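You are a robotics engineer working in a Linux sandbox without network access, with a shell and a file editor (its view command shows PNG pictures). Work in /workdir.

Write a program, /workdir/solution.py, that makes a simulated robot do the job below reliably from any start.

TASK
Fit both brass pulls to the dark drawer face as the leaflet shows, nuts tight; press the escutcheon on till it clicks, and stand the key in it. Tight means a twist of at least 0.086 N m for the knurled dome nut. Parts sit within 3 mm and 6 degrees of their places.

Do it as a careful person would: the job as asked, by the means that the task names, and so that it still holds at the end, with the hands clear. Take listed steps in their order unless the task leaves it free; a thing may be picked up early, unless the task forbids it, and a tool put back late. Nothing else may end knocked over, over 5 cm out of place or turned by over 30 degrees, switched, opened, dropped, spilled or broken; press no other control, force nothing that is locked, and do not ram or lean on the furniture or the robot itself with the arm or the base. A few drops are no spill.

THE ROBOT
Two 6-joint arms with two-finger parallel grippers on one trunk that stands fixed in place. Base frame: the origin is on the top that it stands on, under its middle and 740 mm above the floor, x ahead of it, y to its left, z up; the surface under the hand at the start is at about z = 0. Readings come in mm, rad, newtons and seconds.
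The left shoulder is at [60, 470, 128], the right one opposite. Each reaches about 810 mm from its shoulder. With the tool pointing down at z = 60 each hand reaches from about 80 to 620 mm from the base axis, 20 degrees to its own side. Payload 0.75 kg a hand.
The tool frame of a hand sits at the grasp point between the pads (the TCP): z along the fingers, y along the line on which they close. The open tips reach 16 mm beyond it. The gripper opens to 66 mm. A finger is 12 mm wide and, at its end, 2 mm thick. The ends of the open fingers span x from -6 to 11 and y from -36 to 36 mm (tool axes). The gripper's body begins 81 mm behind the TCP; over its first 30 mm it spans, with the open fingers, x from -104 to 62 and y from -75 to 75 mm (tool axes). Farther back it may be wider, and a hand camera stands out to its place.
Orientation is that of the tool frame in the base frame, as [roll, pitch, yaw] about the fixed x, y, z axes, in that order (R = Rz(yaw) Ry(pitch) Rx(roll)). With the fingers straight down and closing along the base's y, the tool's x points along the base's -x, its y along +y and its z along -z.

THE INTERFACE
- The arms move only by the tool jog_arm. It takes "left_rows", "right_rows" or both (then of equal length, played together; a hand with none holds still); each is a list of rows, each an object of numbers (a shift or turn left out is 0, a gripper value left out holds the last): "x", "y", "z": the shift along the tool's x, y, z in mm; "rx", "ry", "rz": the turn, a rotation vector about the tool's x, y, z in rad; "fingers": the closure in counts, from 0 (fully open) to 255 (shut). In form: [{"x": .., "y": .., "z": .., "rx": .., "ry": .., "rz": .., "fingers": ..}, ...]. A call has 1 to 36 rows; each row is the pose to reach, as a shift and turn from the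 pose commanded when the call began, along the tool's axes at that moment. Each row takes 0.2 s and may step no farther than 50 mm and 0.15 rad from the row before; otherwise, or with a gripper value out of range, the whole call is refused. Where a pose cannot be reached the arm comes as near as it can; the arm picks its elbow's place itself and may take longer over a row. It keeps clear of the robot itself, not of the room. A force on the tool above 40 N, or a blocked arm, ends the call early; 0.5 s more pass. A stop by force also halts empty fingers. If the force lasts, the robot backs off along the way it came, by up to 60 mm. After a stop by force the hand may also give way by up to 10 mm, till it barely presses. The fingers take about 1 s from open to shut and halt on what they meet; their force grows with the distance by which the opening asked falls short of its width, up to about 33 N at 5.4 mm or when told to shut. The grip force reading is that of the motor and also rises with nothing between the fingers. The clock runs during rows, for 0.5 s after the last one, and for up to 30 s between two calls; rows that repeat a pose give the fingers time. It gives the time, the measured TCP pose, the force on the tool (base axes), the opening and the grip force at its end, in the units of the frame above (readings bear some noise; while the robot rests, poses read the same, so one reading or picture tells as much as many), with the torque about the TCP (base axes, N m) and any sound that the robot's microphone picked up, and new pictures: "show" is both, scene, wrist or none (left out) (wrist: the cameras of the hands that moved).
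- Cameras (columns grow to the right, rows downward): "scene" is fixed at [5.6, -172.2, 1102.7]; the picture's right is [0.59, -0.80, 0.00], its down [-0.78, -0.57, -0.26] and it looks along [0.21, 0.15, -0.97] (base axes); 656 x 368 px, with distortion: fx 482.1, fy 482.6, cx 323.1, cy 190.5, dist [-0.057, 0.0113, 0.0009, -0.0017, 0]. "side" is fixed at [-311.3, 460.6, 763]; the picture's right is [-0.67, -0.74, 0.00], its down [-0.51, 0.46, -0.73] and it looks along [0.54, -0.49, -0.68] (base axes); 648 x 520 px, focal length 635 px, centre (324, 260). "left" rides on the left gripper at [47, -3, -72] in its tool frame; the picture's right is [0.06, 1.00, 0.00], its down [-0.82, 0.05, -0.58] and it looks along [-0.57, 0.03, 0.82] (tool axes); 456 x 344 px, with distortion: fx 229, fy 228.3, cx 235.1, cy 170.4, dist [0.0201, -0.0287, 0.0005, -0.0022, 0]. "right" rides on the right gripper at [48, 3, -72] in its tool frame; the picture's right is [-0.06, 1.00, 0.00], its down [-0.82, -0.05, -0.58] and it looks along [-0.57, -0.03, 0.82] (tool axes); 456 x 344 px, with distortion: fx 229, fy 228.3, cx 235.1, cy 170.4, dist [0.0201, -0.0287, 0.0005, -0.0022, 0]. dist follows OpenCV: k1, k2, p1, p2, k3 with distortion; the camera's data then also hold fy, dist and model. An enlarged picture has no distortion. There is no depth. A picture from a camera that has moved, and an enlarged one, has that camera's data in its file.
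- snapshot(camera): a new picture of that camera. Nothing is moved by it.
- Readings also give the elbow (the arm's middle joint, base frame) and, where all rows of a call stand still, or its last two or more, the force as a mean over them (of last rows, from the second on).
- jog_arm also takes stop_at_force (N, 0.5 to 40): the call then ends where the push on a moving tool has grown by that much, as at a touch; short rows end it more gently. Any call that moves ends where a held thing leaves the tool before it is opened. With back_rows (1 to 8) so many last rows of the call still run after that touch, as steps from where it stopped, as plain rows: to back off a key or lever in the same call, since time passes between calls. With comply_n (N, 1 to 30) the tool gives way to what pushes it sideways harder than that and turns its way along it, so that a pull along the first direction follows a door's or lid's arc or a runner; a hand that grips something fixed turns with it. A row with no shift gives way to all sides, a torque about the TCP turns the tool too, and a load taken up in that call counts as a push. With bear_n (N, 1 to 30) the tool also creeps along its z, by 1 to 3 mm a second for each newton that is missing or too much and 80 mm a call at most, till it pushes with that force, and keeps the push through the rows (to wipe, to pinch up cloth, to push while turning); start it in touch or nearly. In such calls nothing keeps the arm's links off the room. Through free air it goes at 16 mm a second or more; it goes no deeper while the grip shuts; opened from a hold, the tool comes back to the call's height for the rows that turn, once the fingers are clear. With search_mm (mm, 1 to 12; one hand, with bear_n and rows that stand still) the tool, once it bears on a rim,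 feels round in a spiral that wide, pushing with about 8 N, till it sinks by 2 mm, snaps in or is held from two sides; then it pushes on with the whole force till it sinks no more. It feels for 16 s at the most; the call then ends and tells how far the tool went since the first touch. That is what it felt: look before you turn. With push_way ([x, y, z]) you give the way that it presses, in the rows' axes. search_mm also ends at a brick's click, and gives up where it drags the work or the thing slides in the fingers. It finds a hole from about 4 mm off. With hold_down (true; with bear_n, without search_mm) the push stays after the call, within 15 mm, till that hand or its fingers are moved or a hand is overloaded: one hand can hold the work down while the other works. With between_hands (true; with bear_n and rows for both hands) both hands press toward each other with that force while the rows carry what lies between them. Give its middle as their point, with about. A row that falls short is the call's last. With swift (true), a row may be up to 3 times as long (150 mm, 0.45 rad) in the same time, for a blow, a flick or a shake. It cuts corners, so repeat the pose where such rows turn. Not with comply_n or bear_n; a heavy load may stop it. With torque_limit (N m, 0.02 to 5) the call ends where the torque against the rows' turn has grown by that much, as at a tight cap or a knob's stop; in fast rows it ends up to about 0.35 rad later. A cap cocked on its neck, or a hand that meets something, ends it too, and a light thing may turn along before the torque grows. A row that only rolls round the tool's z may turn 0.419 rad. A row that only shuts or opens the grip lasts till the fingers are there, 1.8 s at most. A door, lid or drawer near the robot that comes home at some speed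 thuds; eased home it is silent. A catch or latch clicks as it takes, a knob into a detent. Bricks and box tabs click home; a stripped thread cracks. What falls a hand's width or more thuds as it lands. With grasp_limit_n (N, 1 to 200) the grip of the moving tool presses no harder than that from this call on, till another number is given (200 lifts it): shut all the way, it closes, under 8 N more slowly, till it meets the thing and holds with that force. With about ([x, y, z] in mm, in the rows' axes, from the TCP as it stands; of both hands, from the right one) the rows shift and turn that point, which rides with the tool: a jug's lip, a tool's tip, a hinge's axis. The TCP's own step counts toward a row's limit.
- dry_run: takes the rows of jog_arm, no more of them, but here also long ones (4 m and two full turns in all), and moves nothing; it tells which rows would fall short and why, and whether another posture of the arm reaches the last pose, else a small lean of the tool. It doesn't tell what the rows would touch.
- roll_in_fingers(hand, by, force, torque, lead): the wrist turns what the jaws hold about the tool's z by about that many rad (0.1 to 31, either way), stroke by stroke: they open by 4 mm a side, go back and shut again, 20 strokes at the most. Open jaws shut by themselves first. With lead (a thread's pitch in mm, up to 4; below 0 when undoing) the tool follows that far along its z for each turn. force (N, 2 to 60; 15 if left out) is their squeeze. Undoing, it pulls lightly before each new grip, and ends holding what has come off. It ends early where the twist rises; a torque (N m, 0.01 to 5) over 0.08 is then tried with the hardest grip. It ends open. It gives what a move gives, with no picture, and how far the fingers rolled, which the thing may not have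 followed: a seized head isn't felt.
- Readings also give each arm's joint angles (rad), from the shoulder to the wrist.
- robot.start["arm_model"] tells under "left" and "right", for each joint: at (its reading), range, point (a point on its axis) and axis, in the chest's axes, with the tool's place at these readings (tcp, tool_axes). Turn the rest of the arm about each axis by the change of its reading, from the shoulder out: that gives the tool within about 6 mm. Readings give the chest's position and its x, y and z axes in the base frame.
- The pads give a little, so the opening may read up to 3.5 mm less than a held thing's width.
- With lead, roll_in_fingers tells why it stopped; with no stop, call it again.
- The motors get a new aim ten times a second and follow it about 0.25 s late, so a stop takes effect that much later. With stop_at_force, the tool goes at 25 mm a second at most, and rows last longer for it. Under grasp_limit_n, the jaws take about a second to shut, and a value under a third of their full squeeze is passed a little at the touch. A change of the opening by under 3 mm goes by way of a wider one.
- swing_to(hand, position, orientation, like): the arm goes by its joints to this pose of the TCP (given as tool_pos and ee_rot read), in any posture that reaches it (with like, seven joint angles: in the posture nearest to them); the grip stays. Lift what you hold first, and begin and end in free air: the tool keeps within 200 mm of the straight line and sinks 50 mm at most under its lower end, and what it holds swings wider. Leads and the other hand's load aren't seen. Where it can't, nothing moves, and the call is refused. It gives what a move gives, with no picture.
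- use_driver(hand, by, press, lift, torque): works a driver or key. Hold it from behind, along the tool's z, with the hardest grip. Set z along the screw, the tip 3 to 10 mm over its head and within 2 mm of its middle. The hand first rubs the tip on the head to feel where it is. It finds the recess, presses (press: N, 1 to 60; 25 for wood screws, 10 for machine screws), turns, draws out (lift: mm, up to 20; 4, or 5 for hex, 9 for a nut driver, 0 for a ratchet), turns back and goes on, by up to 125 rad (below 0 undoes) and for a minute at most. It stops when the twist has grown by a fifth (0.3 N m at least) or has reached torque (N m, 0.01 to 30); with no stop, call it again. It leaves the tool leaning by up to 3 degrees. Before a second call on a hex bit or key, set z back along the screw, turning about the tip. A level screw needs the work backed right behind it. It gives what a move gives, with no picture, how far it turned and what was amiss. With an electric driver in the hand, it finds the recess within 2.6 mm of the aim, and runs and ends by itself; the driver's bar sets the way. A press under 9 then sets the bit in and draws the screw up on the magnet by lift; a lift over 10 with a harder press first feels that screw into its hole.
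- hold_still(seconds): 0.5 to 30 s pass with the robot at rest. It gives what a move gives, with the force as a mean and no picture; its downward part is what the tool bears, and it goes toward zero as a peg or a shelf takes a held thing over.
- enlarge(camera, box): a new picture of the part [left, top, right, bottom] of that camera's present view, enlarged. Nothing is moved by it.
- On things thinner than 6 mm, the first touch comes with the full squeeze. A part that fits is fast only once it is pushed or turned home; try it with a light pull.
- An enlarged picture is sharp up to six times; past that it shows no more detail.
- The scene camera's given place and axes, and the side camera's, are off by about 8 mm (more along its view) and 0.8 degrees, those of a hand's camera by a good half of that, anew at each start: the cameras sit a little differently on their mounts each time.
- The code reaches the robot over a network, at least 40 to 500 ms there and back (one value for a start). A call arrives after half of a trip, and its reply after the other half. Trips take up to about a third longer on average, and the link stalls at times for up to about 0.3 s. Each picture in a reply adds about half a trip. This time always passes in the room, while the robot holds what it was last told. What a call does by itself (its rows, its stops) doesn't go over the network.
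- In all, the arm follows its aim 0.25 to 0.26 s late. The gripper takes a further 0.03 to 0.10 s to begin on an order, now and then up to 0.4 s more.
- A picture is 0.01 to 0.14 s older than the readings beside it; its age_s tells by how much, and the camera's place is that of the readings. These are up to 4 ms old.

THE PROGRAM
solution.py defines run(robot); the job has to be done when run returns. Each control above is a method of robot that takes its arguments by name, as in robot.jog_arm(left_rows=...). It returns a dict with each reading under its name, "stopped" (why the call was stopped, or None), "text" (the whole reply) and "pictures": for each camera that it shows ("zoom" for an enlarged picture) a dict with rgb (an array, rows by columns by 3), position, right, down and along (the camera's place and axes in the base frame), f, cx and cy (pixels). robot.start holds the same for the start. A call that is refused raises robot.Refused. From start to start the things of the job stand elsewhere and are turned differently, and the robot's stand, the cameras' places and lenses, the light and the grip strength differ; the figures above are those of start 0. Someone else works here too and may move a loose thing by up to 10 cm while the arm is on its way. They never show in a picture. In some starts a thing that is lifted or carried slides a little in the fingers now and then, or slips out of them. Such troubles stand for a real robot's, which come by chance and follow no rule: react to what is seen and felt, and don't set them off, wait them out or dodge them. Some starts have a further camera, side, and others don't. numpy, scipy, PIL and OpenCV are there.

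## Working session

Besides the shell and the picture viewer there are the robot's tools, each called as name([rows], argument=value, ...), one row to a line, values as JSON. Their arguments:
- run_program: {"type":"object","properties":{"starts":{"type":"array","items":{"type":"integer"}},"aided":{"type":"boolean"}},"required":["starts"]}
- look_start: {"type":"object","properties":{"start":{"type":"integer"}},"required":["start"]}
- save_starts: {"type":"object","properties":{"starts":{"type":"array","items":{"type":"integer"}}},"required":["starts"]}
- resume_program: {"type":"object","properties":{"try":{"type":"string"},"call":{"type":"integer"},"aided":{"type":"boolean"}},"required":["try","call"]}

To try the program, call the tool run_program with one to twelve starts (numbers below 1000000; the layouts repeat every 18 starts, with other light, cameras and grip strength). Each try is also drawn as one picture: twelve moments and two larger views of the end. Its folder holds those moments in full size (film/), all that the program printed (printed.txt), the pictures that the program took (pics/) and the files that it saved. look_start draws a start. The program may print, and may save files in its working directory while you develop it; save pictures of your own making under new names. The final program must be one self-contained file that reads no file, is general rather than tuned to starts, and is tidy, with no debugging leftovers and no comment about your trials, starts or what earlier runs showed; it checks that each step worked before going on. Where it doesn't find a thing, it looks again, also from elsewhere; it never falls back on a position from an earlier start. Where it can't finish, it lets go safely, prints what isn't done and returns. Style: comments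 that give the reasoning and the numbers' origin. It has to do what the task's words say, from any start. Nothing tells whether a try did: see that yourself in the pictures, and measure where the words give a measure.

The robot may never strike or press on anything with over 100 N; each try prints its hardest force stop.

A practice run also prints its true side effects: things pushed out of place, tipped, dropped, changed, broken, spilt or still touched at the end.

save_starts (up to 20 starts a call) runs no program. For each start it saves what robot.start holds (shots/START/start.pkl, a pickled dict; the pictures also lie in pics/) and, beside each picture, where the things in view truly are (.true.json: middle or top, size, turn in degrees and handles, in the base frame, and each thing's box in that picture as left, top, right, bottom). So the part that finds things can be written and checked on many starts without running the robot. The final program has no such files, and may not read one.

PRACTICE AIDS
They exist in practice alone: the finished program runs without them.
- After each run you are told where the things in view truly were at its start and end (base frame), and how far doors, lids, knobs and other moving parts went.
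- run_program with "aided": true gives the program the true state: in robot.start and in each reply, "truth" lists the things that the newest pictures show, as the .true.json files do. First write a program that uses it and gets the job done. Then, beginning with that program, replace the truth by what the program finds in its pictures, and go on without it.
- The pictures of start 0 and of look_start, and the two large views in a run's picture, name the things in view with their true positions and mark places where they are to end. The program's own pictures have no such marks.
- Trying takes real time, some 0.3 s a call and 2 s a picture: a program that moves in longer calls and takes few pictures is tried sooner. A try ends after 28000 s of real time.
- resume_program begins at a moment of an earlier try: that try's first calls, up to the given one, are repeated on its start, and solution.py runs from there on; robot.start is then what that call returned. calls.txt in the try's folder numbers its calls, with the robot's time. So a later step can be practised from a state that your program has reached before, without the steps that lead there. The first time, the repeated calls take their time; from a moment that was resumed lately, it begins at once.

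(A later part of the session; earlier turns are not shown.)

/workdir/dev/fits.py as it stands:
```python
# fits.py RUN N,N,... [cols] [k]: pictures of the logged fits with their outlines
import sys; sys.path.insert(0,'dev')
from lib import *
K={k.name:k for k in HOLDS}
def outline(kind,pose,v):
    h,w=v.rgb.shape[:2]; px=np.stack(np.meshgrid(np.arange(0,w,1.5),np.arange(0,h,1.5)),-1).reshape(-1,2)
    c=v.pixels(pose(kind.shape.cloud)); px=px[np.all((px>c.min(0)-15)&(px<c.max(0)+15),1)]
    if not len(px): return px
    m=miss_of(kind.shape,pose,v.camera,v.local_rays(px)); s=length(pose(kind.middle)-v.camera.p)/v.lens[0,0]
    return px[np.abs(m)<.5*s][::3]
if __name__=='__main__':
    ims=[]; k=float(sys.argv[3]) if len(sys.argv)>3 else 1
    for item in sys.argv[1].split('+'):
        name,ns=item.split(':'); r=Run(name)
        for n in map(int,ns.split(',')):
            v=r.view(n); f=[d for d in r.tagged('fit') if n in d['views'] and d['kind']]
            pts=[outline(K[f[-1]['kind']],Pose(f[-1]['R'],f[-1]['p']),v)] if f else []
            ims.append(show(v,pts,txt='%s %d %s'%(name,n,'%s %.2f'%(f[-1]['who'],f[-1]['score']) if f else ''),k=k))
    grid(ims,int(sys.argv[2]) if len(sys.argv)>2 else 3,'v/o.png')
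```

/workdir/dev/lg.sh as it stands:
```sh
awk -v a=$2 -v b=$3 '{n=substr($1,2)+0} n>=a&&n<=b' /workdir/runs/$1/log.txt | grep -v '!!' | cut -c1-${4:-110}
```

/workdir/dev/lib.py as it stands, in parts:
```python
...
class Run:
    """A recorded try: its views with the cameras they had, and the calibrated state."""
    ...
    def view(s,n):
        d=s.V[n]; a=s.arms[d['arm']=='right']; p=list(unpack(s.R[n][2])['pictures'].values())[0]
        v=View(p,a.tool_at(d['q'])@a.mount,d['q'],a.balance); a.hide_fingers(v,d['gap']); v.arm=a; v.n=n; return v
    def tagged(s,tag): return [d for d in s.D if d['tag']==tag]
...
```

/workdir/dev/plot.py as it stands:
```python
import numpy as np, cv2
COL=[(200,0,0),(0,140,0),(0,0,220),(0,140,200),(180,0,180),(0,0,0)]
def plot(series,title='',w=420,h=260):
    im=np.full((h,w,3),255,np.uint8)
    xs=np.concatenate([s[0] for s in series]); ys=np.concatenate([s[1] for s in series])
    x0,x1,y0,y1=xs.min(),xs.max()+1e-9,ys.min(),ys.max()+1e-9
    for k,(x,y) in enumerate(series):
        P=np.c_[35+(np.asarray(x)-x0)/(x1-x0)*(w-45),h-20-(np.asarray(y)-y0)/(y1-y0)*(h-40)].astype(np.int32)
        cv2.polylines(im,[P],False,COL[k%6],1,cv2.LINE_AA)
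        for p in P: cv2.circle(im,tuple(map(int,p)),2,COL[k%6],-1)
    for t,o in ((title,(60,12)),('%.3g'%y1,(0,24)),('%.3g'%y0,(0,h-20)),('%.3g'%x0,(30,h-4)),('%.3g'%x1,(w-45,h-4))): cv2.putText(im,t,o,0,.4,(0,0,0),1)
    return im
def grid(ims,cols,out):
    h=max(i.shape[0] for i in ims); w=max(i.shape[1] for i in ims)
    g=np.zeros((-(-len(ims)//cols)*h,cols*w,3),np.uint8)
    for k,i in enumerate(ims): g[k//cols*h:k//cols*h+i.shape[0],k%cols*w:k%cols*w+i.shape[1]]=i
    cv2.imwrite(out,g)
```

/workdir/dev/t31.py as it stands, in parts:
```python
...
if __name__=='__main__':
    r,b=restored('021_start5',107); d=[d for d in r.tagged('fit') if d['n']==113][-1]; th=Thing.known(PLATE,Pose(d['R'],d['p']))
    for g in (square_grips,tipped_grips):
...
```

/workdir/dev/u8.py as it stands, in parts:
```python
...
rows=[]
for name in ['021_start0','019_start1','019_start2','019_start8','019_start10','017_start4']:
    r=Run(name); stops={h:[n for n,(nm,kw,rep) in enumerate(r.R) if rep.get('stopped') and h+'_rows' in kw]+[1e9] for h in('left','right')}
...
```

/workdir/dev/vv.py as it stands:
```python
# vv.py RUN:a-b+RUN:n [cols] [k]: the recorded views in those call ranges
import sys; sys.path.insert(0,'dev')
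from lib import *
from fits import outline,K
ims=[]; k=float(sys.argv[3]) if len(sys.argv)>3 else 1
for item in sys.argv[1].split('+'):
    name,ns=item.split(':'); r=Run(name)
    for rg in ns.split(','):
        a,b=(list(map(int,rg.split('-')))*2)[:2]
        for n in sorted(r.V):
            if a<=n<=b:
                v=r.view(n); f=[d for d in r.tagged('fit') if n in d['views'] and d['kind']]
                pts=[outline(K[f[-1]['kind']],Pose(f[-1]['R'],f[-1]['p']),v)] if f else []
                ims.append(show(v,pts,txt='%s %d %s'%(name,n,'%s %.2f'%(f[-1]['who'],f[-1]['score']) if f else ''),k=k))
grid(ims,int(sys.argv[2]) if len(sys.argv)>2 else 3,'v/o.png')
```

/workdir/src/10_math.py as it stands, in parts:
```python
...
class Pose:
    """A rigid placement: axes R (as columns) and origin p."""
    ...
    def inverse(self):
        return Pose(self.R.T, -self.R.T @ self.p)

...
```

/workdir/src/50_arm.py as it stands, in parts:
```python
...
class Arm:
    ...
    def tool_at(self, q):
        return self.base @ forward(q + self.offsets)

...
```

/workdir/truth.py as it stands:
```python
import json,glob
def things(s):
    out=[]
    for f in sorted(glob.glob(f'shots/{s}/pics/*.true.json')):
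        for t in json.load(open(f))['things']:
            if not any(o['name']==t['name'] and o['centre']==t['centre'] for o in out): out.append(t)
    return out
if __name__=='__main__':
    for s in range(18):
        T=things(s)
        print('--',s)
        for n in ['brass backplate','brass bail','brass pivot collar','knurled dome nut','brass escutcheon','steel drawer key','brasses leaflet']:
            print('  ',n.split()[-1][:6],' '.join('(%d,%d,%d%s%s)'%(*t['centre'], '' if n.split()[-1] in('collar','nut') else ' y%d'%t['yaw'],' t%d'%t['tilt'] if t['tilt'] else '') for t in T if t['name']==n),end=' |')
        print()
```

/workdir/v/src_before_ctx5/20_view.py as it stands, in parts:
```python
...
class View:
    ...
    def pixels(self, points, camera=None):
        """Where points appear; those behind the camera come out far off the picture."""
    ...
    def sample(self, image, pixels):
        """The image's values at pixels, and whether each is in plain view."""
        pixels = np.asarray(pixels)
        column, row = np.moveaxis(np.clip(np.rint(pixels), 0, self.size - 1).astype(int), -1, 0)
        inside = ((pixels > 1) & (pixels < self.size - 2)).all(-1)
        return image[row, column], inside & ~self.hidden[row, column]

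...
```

```bash
cd /workdir && cat > dev/u7.py <<'E'
# u7.py RUN: for each pick, where the fingertips were in the part's axes when they shut
import sys; sys.path.insert(0,'dev')
from lib import *
from fits import K
r=Run(sys.argv[1]); A,B=(int(sys.argv[2]),int(sys.argv[3])) if len(sys.argv)>2 else (0,9999)
for d in r.tagged('fit'):
    if d['who']=='pick' and A<=d['n']<=B:
        v=r.V[d['views'][0]]; h=v['arm']; a=r.arms[h=='right']; pose=Pose(d['R'],d['p'])
        fo=None
        for n in range(d['n'],min(d['n']+30,len(r.R))):
            name,kw,rep=r.R[n]
            if kw.get(h+'_rows',[{}])[-1].get('fingers')==255:
                fo=[f for f in r.tagged('follow') if f['n']<n and f['arm']==h][-1]; break
        if fo is None: continue
        t=pose.inverse()@a.tool_at(fo['q']); tw=a.tool_at(fo['q'])
        print(n,d['kind'][:4],pose.p.round(),'t%.0f'%(pose.tilt*57.3),'tips',t((3.2,0,16)).round(1),'closing',t.R[:,1].round(2),'z',t.R[:,2].round(2),'world tips z',tw([(3.2,s*32,16) for s in(-1,1)])[:,2].round(1),'gap',rep[h+'_finger_gap'],rep[h+'_gripper_force'],np.round(rep[h+'_contact_force']))
E
python dev/u7.py 022_start16 0 450; python dev/u7.py 022_start13 0 280; bash dev/lg.sh 022_start13 120 137 200; python dev/vv.py 022_start16:186-192,343-350+022_start13:123-130,193-200 4 0.7
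```

```text
201 back [209. 490.  19.] t1 tips [44.6  9.2  7.3] closing [-0.   -0.99  0.12] z [ 0.01 -0.12 -0.99] world tips z [21.6 30.2] gap 25.0 24.6 [-3.  1.  5.]
305 back [210. 491.  19.] t1 tips [21.7  9.7  5.5] closing [ 0.   -1.    0.05] z [ 0.   -0.05 -1.  ] world tips z [21.8 26.5] gap 44.5 24.5 [-2.  1.  2.]
324 back [105. 205.   0.] t0 tips [ 2.6 -0.9  6. ] closing [-0.01  1.   -0.03] z [ 0.02 -0.03 -1.  ] world tips z [7.1 5.2] gap 49.3 25.2 [ 0.  5. 13.]
355 back [307. 489.  19.] t23 tips [43.5  1.1 10.3] closing [-0.    1.    0.04] z [-0.    0.04 -1.  ] world tips z [40.8 18.8] gap 25.4 24.9 [1. 0. 1.]
375 back [310. 490.  18.] t21 tips [43.   3.1  6.4] closing [-0.    0.99  0.17] z [-0.    0.17 -0.99] world tips z [30.9 18.8] gap 25.5 24.5 [-1.  0.  1.]
395 back [313. 492.  16.] t17 tips [43.9  2.7 10.6] closing [-0.   -1.   -0.04] z [-0.    0.04 -1.  ] world tips z [19.1 35.7] gap 25.4 25.2 [-3.  1.  2.]
415 back [316. 493.  16.] t17 tips [-0.8  5.7  2.4] closing [-0.01 -0.94 -0.33] z [-0.05  0.33 -0.94] world tips z [18.  15.1] gap 1.5 24.7 [ 1. -0.  4.]
433 back [354. 488.  13.] t2 tips [-0.2 -0.4  7.3] closing [ 0.    1.   -0.02] z [ 0.   -0.02 -1.  ] world tips z [19.6 20.1] gap 49.0 24.7 [-3.  2.  1.]
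134 back [375. 378.  16.] t18 tips [-21.3   3.7   1.5] closing [0.01 0.98 0.18] z [ 0.01  0.18 -0.98] world tips z [20.9 12.5] gap 44.9 28.2 [-0.  1.  4.]
208 back [282. 377.  19.] t23 tips [-41.6   4.3   4.7] closing [-0.    0.97  0.25] z [ 0.    0.25 -0.97] world tips z [25.8 16.2] gap 25.3 27.4 [-13.   2.  26.]
229 back [278. 373.  19.] t1 tips [2.3 6.  5.4] closing [-0.    1.    0.04] z [ 0.02  0.04 -1.  ] world tips z [23.7 24.8] gap 48.6 27.8 [-4.  1.  2.]
269 back [115.  66.   4.] t0 tips [-0.4  2.1 -1.5] closing [-0.01 -1.    0.  ] z [-0. -0. -1.] world tips z [2.5 2.2] gap 49.2 27.5 [-1. -7.  2.]
[120 219]  identify ['bac', 'bai'] [285. 378.  10.] -> 0.84 backplate [282.2 377.1  19. ] y-90 t23
[122 225]  sighted left [376. 378.  10.] 106 -> (array([378., 376.,  10.]), 109)
[125 228]  identify ['bac', 'bai'] [378. 376.  10.] -> 0.81 backplate [375.8 378.1  16.2] y-88 t18
[125 228]   ways square_grips 0 best 99.0
[125 228]   ways tipped_grips 106 best 0.8
[125 228]  PICK backplate left [375.8 378.1  16.2] y-88 t18 tool t9 q5 1.3
[129 241]    fit pick backplate [375.1 377.7  16.2] y-88 t18 0.89
[131 246]    settle in 1 [ 4.6 -0.7 13.3]
[132 247]    sink 8.2 [ 2.4 -0.1  3.8] [-3  1  1]
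[133 249]    sink 5.8 [1.5 0.4 0.5] [-6  1 10]
[133 249]    lower left 0.5
[134 250]    shut 44.9
[135 252]   held [-18.7  -2.1  13.5] y180 t170 gap 44.9 28.1
[135 252]  PUT backplate left [182.9  39.6   3.8] y-91 t10 tool t-0
[136 257] TROUBLE the left arm stopped: stopped in row 21 (left hand): the held thing left the tool; the commanded pose is now the measured one
[136 257] CHECK free_hands
```

View /workdir/v/o.png

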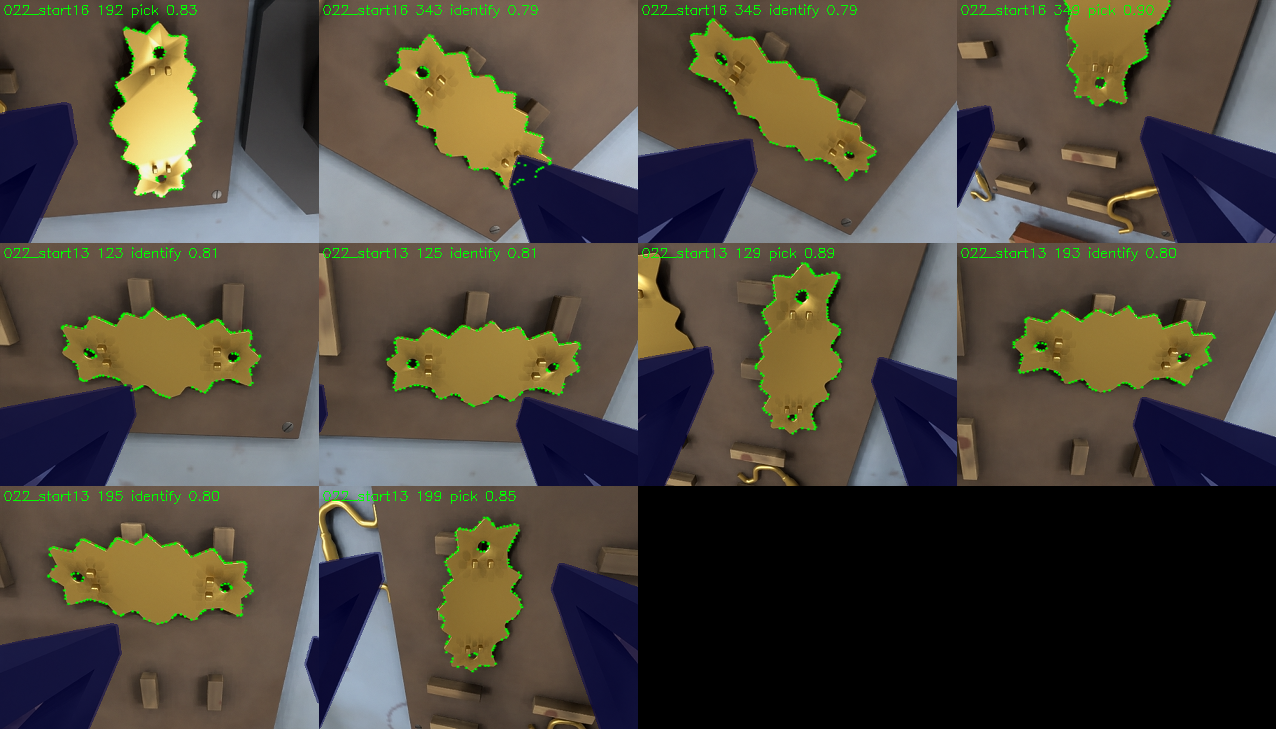

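```bash
cd /workdir; cat src/20_view.py | sed -n 1,120p; cat > dev/t33.py <<'E'
# plates laid flat (rectified), to see the lugs
from lib import *
ims=[]
items=[(n,d) for n in ['022_start16','022_start13','021_start0','021_start5','019_start10'] for d in Run(n).tagged('fit') if d['who']=='identify' and d['kind']=='backplate' and d['score']>.7]
R={}
for name,d in items[::2]:
    r=R.get(name) or R.setdefault(name,Run(name)); pose=Pose(d['R'],d['p'])
    for n in d['views']:
        v=r.view(n); y,x=np.mgrid[16:-16:-.25,-52:52:.25]
        px=v.pixels(pose(np.stack([x,y,0*x+4],-1))).astype(np.float32)
        im=cv2.remap(np.clip(v.rgb,0,255).astype(np.uint8)[:,:,::-1].copy(),px[...,0],px[...,1],cv2.INTER_LINEAR)
        cv2.putText(im,'%s %d'%(name[2:],n),(150,14),0,.45,(0,0,0),1); ims.append(im)
print(len(ims)); grid(ims[:27],3,'v/o.png')
E
cd dev && python t33.py && cp v/o.png ../v/o.png 2>/dev/null; ls -la /workdir/v/o.png; cat plot.py | tail -8
```

```text
# ---------------------------------------------------------------- pictures

class View:
    """One picture: its lens, its colours sorted by material, and where it was taken."""

    def __init__(self, picture, camera, joints=None, balance=(1, 1, 1)):
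        self.camera, self.joints = camera, joints
        self.rgb = picture["rgb"].astype(np.float32)
        self.size = np.array(self.rgb.shape[1::-1])
        # The given centre counts from the picture's corner, pixels from their middles.
        self.lens = np.array([[picture["f"], 0, picture["cx"] - 0.5],
                              [0, picture.get("fy", picture["f"]), picture["cy"] - 0.5],
                              [0, 0, 1]])
        self.dist = np.array(picture.get("dist", np.zeros(5)), float)
        self.zoom = picture["f"] / 229
        self.hidden = np.zeros(self.rgb.shape[:2], bool)      # behind the fingers
        self.outlines = {}
        self.sort_colours(balance)

    def sort_colours(self, balance):
        """Sorts the pixels by material; balance undoes the camera's colour cast."""
        r, g, b = cv2.split(cv2.GaussianBlur(self.rgb, (0, 0), 0.8) * np.float32(balance))
        top = np.maximum(np.maximum(r, g), b)
        self.light = (r + g + b) / 3
        # Yellowness reads about 0.4 on brass, 0.22 on bare wood, 0.18 on the drawer
        # face. Highlights on brass wash out, but nothing else is both so bright and warm.
        self.yellow = (np.minimum(r, g) - b) / (top + 15)
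        self.core = (self.yellow > 0.3) | ((g > 205) & (self.yellow > 0.08))
        # Colours blur, so the rim of brass lies halfway between it and what is beside it.
        beside = cv2.erode(self.yellow, np.ones((9, 9)))
        self.brass = self.core | (grown(self.core, 3) & (self.yellow > (beside + 0.42) / 2))
        # Red over green reads about 0.38 on the drawer face, 0.17 on brass and trays.
        self.red = ((r - g) / (top + 15) > 0.28) & (g - b > 0.08 * r) & (r > 40)
        # Red over blue reads -0.15 on the bench, 0 on paper and steel, 0.3 on the trays.
        self.warm = (r - b) / (top + 15)
        self.bench = (self.warm < -0.07) & (b > 60)
        self.brown = (self.warm > 0.17) & ~self.red & ~self.brass
        self.grey = (self.warm > -0.07) & (self.warm < 0.15)

    def pixels(self, points, camera=None):
        """Where points appear; those behind the camera come out far off the picture."""
        camera = camera or self.camera
        local = (np.asarray(points, float) - camera.p) @ camera.R
        depth = np.maximum(local[..., 2], 1e-3)
        x, y = local[..., 0] / depth, local[..., 1] / depth
        k1, k2, p1, p2 = self.dist[:4]
        rr = np.minimum(x * x + y * y, 2.0)       # the lens model ends at the corners
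        gain = 1 + k1 * rr + k2 * rr * rr
        u = x * gain + 2 * p1 * x * y + p2 * (rr + 2 * x * x)
        v = y * gain + p1 * (rr + 2 * y * y) + 2 * p2 * x * y
        found = np.stack([u, v], -1) * self.lens[[0, 1], [0, 1]] + self.lens[:2, 2]
        return np.where(local[..., 2:] > 5, np.clip(found, -1e4, 1e4), -1e4)

    def local_rays(self, pixels):
        """Unit rays through pixels, in the camera's axes."""
        if len(pixels) == 0:
            return np.zeros((0, 3))
        flat = cv2.undistortPoints(np.asarray(pixels, float).reshape(-1, 1, 2),
                                   self.lens, self.dist).reshape(-1, 2)
        return unit(np.c_[flat, np.ones(len(flat))])

    def rays(self, pixels):
        return self.local_rays(pixels) @ self.camera.R.T

    def ground(self, pixels, height):
        """Where the rays through pixels come down to that height."""
        rays = self.rays(pixels)
        reach = (height - self.camera.p[2]) / np.minimum(rays[:, 2], -1e-3)
        return self.camera.p + rays * reach[:, None]

    def sample(self, image, pixels):
        """The image's values at pixels, and whether each is in plain view."""
        pixels = np.asarray(pixels)
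        column, row = np.moveaxis(np.clip(np.rint(pixels), 0, self.size - 1).astype(int), -1, 0)
        inside = ((pixels > 1) & (pixels < self.size - 2)).all(-1)
        return image[row, column], inside & ~self.hidden[row, column]

    def sharpen(self, points, normals, reach=3, image=None):
        """Slides points along their normals to where the colour changes fastest.

        Gives the new points, to a fraction of a pixel, and which of them are in
        plain view and on a real edge."""
        if len(points) == 0:
            return points, np.zeros(0, bool)
        image = self.rgb if image is None else image
        steps = np.arange(-reach - 0.5, reach + 1.01, 0.5)
        lines = (points[:, None] + steps[:, None] * normals[:, None]).astype(np.float32)
        profile = cv2.remap(image, lines, None, cv2.INTER_LINEAR).reshape(len(points), len(steps), -1)
        change = unit(profile[:, -2:].mean(1) - profile[:, :2].mean(1))
        slope = np.einsum("nkc,nc->nk", profile[:, 2:] - profile[:, :-2], change)
        peak = np.clip(slope.argmax(1), 1, slope.shape[1] - 2)
        near = np.abs(np.arange(slope.shape[1]) - peak[:, None]) <= 3
        weight = np.maximum(slope - 0.4 * slope.max(1, keepdims=True), 0) * near
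        shift = (weight * steps[1:-1]).sum(1) / np.maximum(weight.sum(1), 1e-6)
        plain = self.sample(self.hidden, lines[:, [0, -1]])[1].all(1)
        return points + shift[:, None] * normals, plain & (slope.max(1) > 3)

    def outline(self, mask, reach=3, image=None):
        """The picture's edges along a mask's rim; colour alone is blurred over two pixels."""
        mask = mask.astype(np.uint8)
        loops = [c[:, 0] for c in cv2.findContours(mask, cv2.RETR_LIST, cv2.CHAIN_APPROX_NONE)[0]
                 if len(c) >= 12]
        if not loops:
            return np.zeros((0, 2))
        points = thinned(np.concatenate(loops), 3000)
        down, right = np.gradient(cv2.GaussianBlur(mask.astype(np.float32), (0, 0), 1.5))
        normals = -unit(np.c_[right[points[:, 1], points[:, 0]], down[points[:, 1], points[:, 0]]])
        points, good = self.sharpen(points, normals, reach, image)
        return points[good]

    @cached_property
    def steel(self):
        """Grey, less the thin grey seams where the bench's blue blurs into brown."""
        return opened(self.grey, 1 + 2 * int(min(self.zoom, 2)))

    @cached_property
    def faint_brass(self):
        """Brass in a wide picture, where a wire is too thin to show its full colour."""
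34
-rw-r--r-- 1 agent agent 967299 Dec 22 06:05 /workdir/v/o.png
        for p in P: cv2.circle(im,tuple(map(int,p)),2,COL[k%6],-1)
    for t,o in ((title,(60,12)),('%.3g'%y1,(0,24)),('%.3g'%y0,(0,h-20)),('%.3g'%x0,(30,h-4)),('%.3g'%x1,(w-45,h-4))): cv2.putText(im,t,o,0,.4,(0,0,0),1)
    return im
def grid(ims,cols,out):
    h=max(i.shape[0] for i in ims); w=max(i.shape[1] for i in ims)
    g=np.zeros((-(-len(ims)//cols)*h,cols*w,3),np.uint8)
    for k,i in enumerate(ims): g[k//cols*h:k//cols*h+i.shape[0],k%cols*w:k%cols*w+i.shape[1]]=i
    cv2.imwrite(out,g)
```

```bash
cd /workdir && python dev/t33.py
```

```text
34
```

View /workdir/v/o.png

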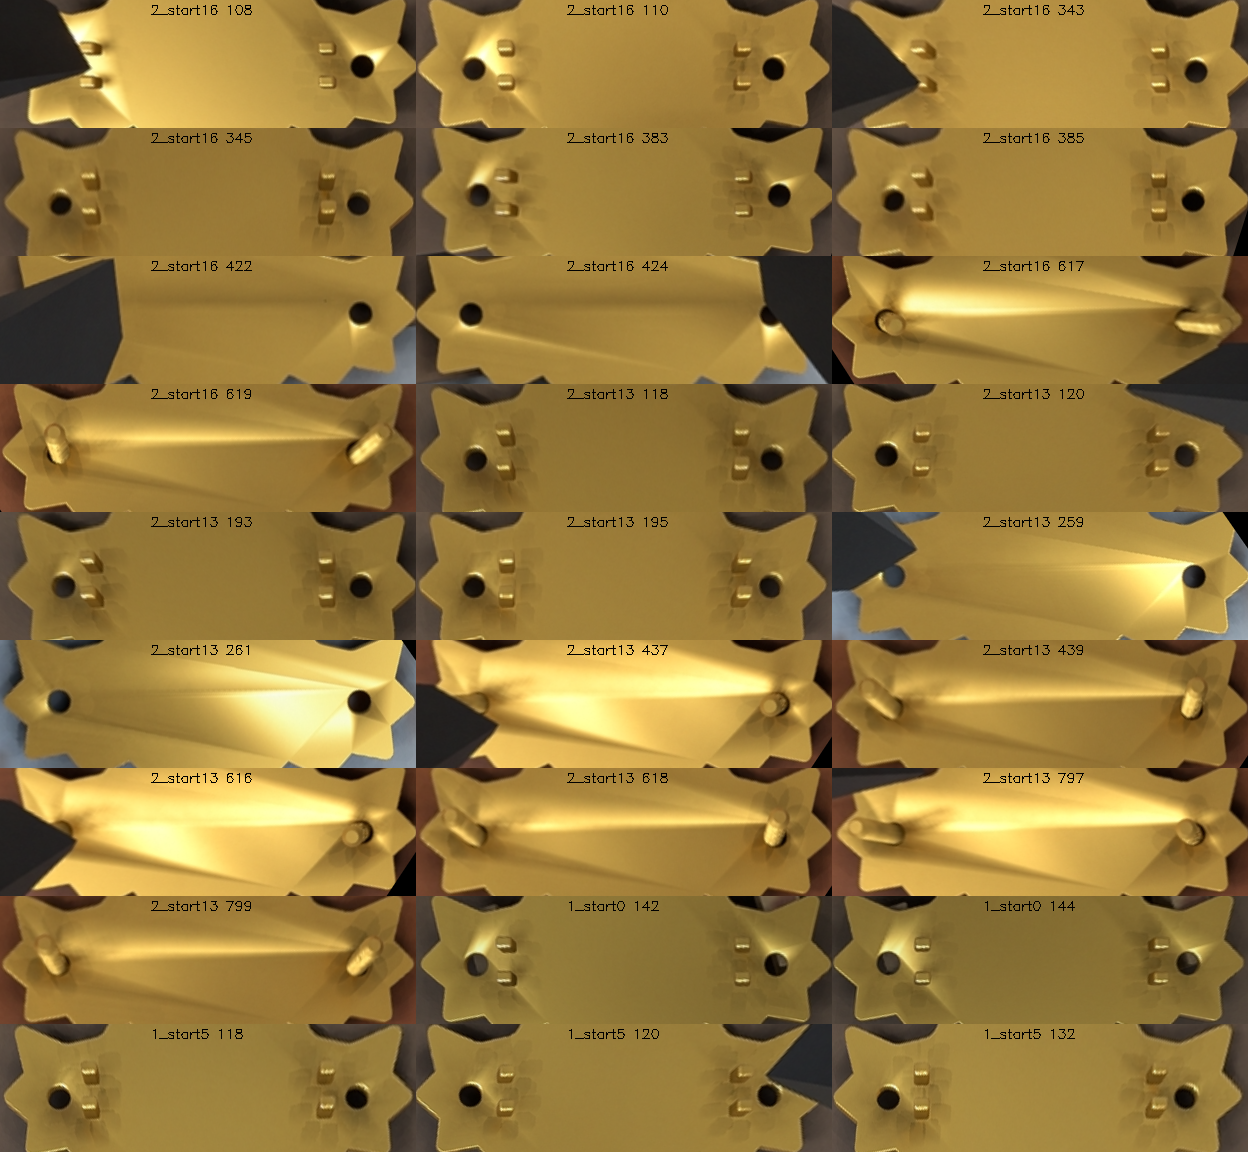

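```bash
cd /workdir && cat > dev/t34.py <<'E'
from lib import *
def lugs(pose,views):
    steps=np.mgrid[-3.5:3.6:.5,-2:2.1:.5,0:1].reshape(3,15,9).transpose(1,2,0)
    found=[]
    for view,x,y in product(views,(-29.5,29.5),(-4.2,4.2)):
        light,plain=view.sample(view.light,view.pixels(pose(steps+(x,y,4))))
        if plain.all(): found.append(np.abs(light[4:]-2*light[2:-2]+light[:-4]).mean()/light.mean())
    return found
names=[os.path.basename(p) for p in sorted(glob.glob('runs/0[12]*_start*')) if os.path.exists(p+'/data.pkl') and int(p[5:8])>=17]
for name in names:
    try: r=Run(name); r.arms
    except Exception as e: continue
    o=[]
    for d in r.tagged('fit'):
        if d['who']=='identify' and d['kind']=='backplate' and d['score']>.7:
            f=lugs(Pose(d['R'],d['p']),[r.view(n) for n in d['views']]); o.append('%d:z%.0f/%.0f(%d)'%(d['n'],d['p'][2],1000*np.median(f),len(f)))
    if o: print(name,*o)
E
python dev/t34.py
```

```text
017_start4 110:z20/187(8) 136:z19/175(8) 165:z-3/280(8)
019_start0 114:z19/232(8) 156:z20/232(8) 195:z-1/271(8)
019_start10 110:z19/197(8) 115:z19/213(8)
019_start5 113:z16/186(7) 138:z18/257(8) 143:z19/222(8)
021_start0 114:z19/238(7) 144:z19/234(8)
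021_start5 113:z16/197(7) 120:z17/189(8) 127:z17/180(8) 134:z17/186(8) 141:z17/182(8) 148:z17/180(8) 155:z16/197(7) 162:z17/189(8) 169:z17/195(8)
022_start13 120:z19/194(8) 125:z16/203(8) 195:z19/207(8) 218:z19/241(8) 261:z4/15(7) 350:z40/31(7) 439:z40/30(7) 528:z40/23(7) 618:z40/30(7) 708:z40/30(7) 799:z40/26(8)
022_start16 110:z19/213(6) 211:z19/219(7) 345:z18/200(7) 365:z18/196(8) 385:z16/213(8) 405:z16/205(8) 424:z13/19(6) 530:z40/34(8) 619:z40/30(8) 706:z40/35(8)
```

```bash
cd /workdir && cat dev/ed.py && cat dev/t27.py && cat src/10_math.py | sed -n 1,122p
```

```text
def _p(p): return '/workdir/src/'+p.replace('src/','')
def sub(p,a,b):
    p=_p(p); s=open(p).read(); assert s.count(a)==1,(p,a[:60],s.count(a)); open(p,'w').write(s.replace(a,b))
def between(p,a,b,new):
    p=_p(p); s=open(p).read(); assert s.count(a)==1,(p,a,s.count(a)); i=s.index(a); j=s.index(b,i) if b else len(s); open(p,'w').write(s[:i]+new+s[j:])
# offline planner test: real charts, truth poses, teleporting arms
from lib import *
import lib,time
from truth import things
def tele(s,*poses,**k):
    for p in poses: s.q=np.clip(s.solve(p),LOWEST,HIGHEST)
Arm.move=tele
def true_pose(kind,t,rng):
    yaw=np.radians(t['yaw']); tilt=np.radians(t['tilt']); c=np.array(t['centre'])
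    if kind.round: R=turn(UP*rng.uniform(0,6.3))@turn(X_AXIS*tilt)
    else: R=turn(UP*yaw)@turn(Y_AXIS*tilt*(kind is not KEY)*rng.choice([-1,1]))
    return placed(R,kind.middle,c-(UP*2 if kind is PLATE else 0))
def bench_of(name):
    r=Run(name); b=Fitter(Fake(r.start)); b.arms=r.arms; b.face=r.face
    V=[r.view(n) for n in r.V if n<=r.learned_at][:16]; b.room.chart(V,b.face); return r,b
if __name__=='__main__':
  for name in LOOKS[int(sys.argv[1]):int(sys.argv[2])]:
    r,b=bench_of(name); rng=np.random.default_rng(1); t0=time.time(); G=b.face@level(round((b.face.p[0]-15)/50)*50+15,round(b.face.p[1]/50)*50,36,-np.pi/2).inverse()
    b.things=[Thing.known(NAMES[t['name']],G@true_pose(NAMES[t['name']],t,rng)) for t in things(r.n) if t['name'] in NAMES]; b.refurnish()
    b.seats={kind:[b.face.moved(b.face.R@at) for at in places] for kind,places in SEATS.items()}; print('--',name,b.face.p[:2])
    def go(arm,pose,what):
        try: b.use(arm); b.room.go(arm,pose)
        except Trouble as e: print('[NOWAY %s %s]'%(what,pose.p.round()),end=' '); tele(arm,pose)
    for kind in SEATS:
        for _ in range(14):
            if not b.seats[kind]: break
            th=b.find(kind); ways=ways_to_take(b.room,b.arms,th,square_grips); plan=direct_plan(b.room,th,ways,b.seats[kind])
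            if th.pose and not th.next:
                for a in sorted(b.arms,key=lambda a:length(a.shoulder-th.place)):
                    P=viewpoints(b.room,a,th.place,th.size)
                    if P: go(a,P[0],'view'); go(a,P[1],'view'); break
                else: print('[NOVIEW]',end=' ')
            if plan:
                c,a,tool,seat=plan; go(a,tool,'pick'); b.things.remove(th); b.refurnish(); go(a,seating(a,kind,tool.inverse()@th.pose,seat),'seat'); b.seats[kind].remove(seat); print('%s:%s%.1f'%(kind.name[:2],a.name[0],c)+('(t%.0f)'%(180-tool.tilt*57.3) if kind is KEY else ''),end=' ')
            else:
                ways=ways or ways_to_take(b.room,b.arms,th,tipped_grips)
                try: a,i,place=resting_plan(b.room,b.arms,kind,[(c,a,t.inverse()@th.pose) for c,a,t in ways],b.seats[kind])
                except Trouble as e: print('[%s %s %s]'%(kind.name,th.place.round(),e),end=' '); b.things.remove(th); b.seats[kind].pop(); continue
                tool=ways[i][2]; go(a,tool,'pick'); b.things.remove(th); b.refurnish(); go(a,place,'put'); n=Thing.known(kind,fallen(kind,place@tool.inverse()@th.pose)); n.next=True; b.things.append(n); b.refurnish()
                print('<%s %s t%.0f(%.0f)>%d,%d t%.0f(%.0f)>'%(kind.name[:2],a.name[0],th.pose.tilt*57.3,180-tool.tilt*57.3,*n.place[:2],n.pose.tilt*57.3,180-place.tilt*57.3),end=' ')
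    print('%.0fs'%(time.time()-t0),flush=True)
import copy
from functools import cached_property, partial
from itertools import product

import cv2
import numpy as np
from scipy.spatial.transform import Rotation

X_AXIS, Y_AXIS, UP = np.eye(3)
DOWN = np.diag([-1.0, 1.0, -1.0])       # fingers down, camera on the robot's side
AROUND = np.arange(-6, 6) * np.pi / 6   # headings to choose from
DICE = np.random.default_rng(0)         # breaks ties, so that a second attempt differs


class Trouble(Exception):
    """A step did not work out; the text says how."""


class Missing(Trouble):
    """A part is nowhere in view, so trying again is of no use."""


# ---------------------------------------------------------------- geometry

def unit(v):
    v = np.asarray(v, float)
    return v / np.maximum(np.linalg.norm(v, axis=-1, keepdims=True), 1e-12)


def length(v):
    return float(np.linalg.norm(v))


def turn(vector):
    """The rotation matrix of a rotation vector."""
    return cv2.Rodrigues(np.array(vector, float))[0]


def turn_of(matrix):
    """The rotation vector of a rotation matrix."""
    return Rotation.from_matrix(matrix).as_rotvec()


def wrap(angle):
    return (angle + np.pi) % (2 * np.pi) - np.pi


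def angle_between(a, b):
    return float(np.arctan2(length(np.cross(a, b)), np.dot(a, b)))


def angle_about(axis, a, b):
    """The turn about axis that takes a's direction to b's."""
    return float(np.arctan2(np.dot(axis, np.cross(a, b)),
                            np.dot(a, b) - np.dot(a, axis) * np.dot(b, axis)))


def aligning(a, b):
    """The smallest rotation that takes direction a to direction b."""
    return turn(unit(np.cross(a, b)) * angle_between(a, b))


def orthonormal(matrix):
    u, _, v = np.linalg.svd(matrix)
    return u @ v


class Pose:
    """A rigid placement: axes R (as columns) and origin p."""

    def __init__(self, R=None, p=(0, 0, 0)):
        self.R = np.eye(3) if R is None else np.array(R, float)
        self.p = np.array(p, float)

    def __matmul__(self, other):
        return Pose(self.R @ other.R, self.R @ other.p + self.p)

    def __call__(self, points):
        return np.asarray(points, float) @ self.R.T + self.p

    def inverse(self):
        return Pose(self.R.T, -self.R.T @ self.p)

    def moved(self, shift=(0, 0, 0), rotation=(0, 0, 0)):
        """Shifted, and turned about its own origin, along the outer axes."""
        return Pose(turn(rotation) @ self.R, self.p + shift)

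    def raised(self, height):
        return self.moved(UP * height)

    @property
    def yaw(self):
        return float(np.arctan2(self.R[1, 0], self.R[0, 0]))

    @property
    def tilt(self):
        return angle_between(self.R[:, 2], UP)


def level(x, y, z, yaw=0.0):
    return Pose(turn(UP * yaw), (x, y, z))


def robust_fit(misfit, start, spread, scales, centre=None):
    """Gauss-Newton fit that gives stray measurements little say (Cauchy weights).

    misfit(x) gives one number per measurement; spread is how far each unknown is
    expected to lie from centre; scales lists, round by round, the misfit that
    still counts as good. Returns the unknowns and the last misfits."""
    x = np.array(start, float)
    spread = np.asarray(spread, float)
    centre = x.copy() if centre is None else centre
    for scale in scales:
        r = misfit(x)
        steps = np.minimum(spread * 0.01, 0.05)
        slope = np.array([(misfit(x + step * e) - r) / step
                          for step, e in zip(steps, np.eye(len(x)))]).T
        # Neighbouring outline points share their errors; ten count as one.
        weight = 0.1 / (scale ** 2 + r ** 2)
        normal = slope.T @ (slope * weight[:, None]) + np.diag(spread ** -2)
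        x -= np.linalg.solve(normal, slope.T @ (weight * r) + (x - centre) / spread ** 2)
    return x, misfit(x)
```

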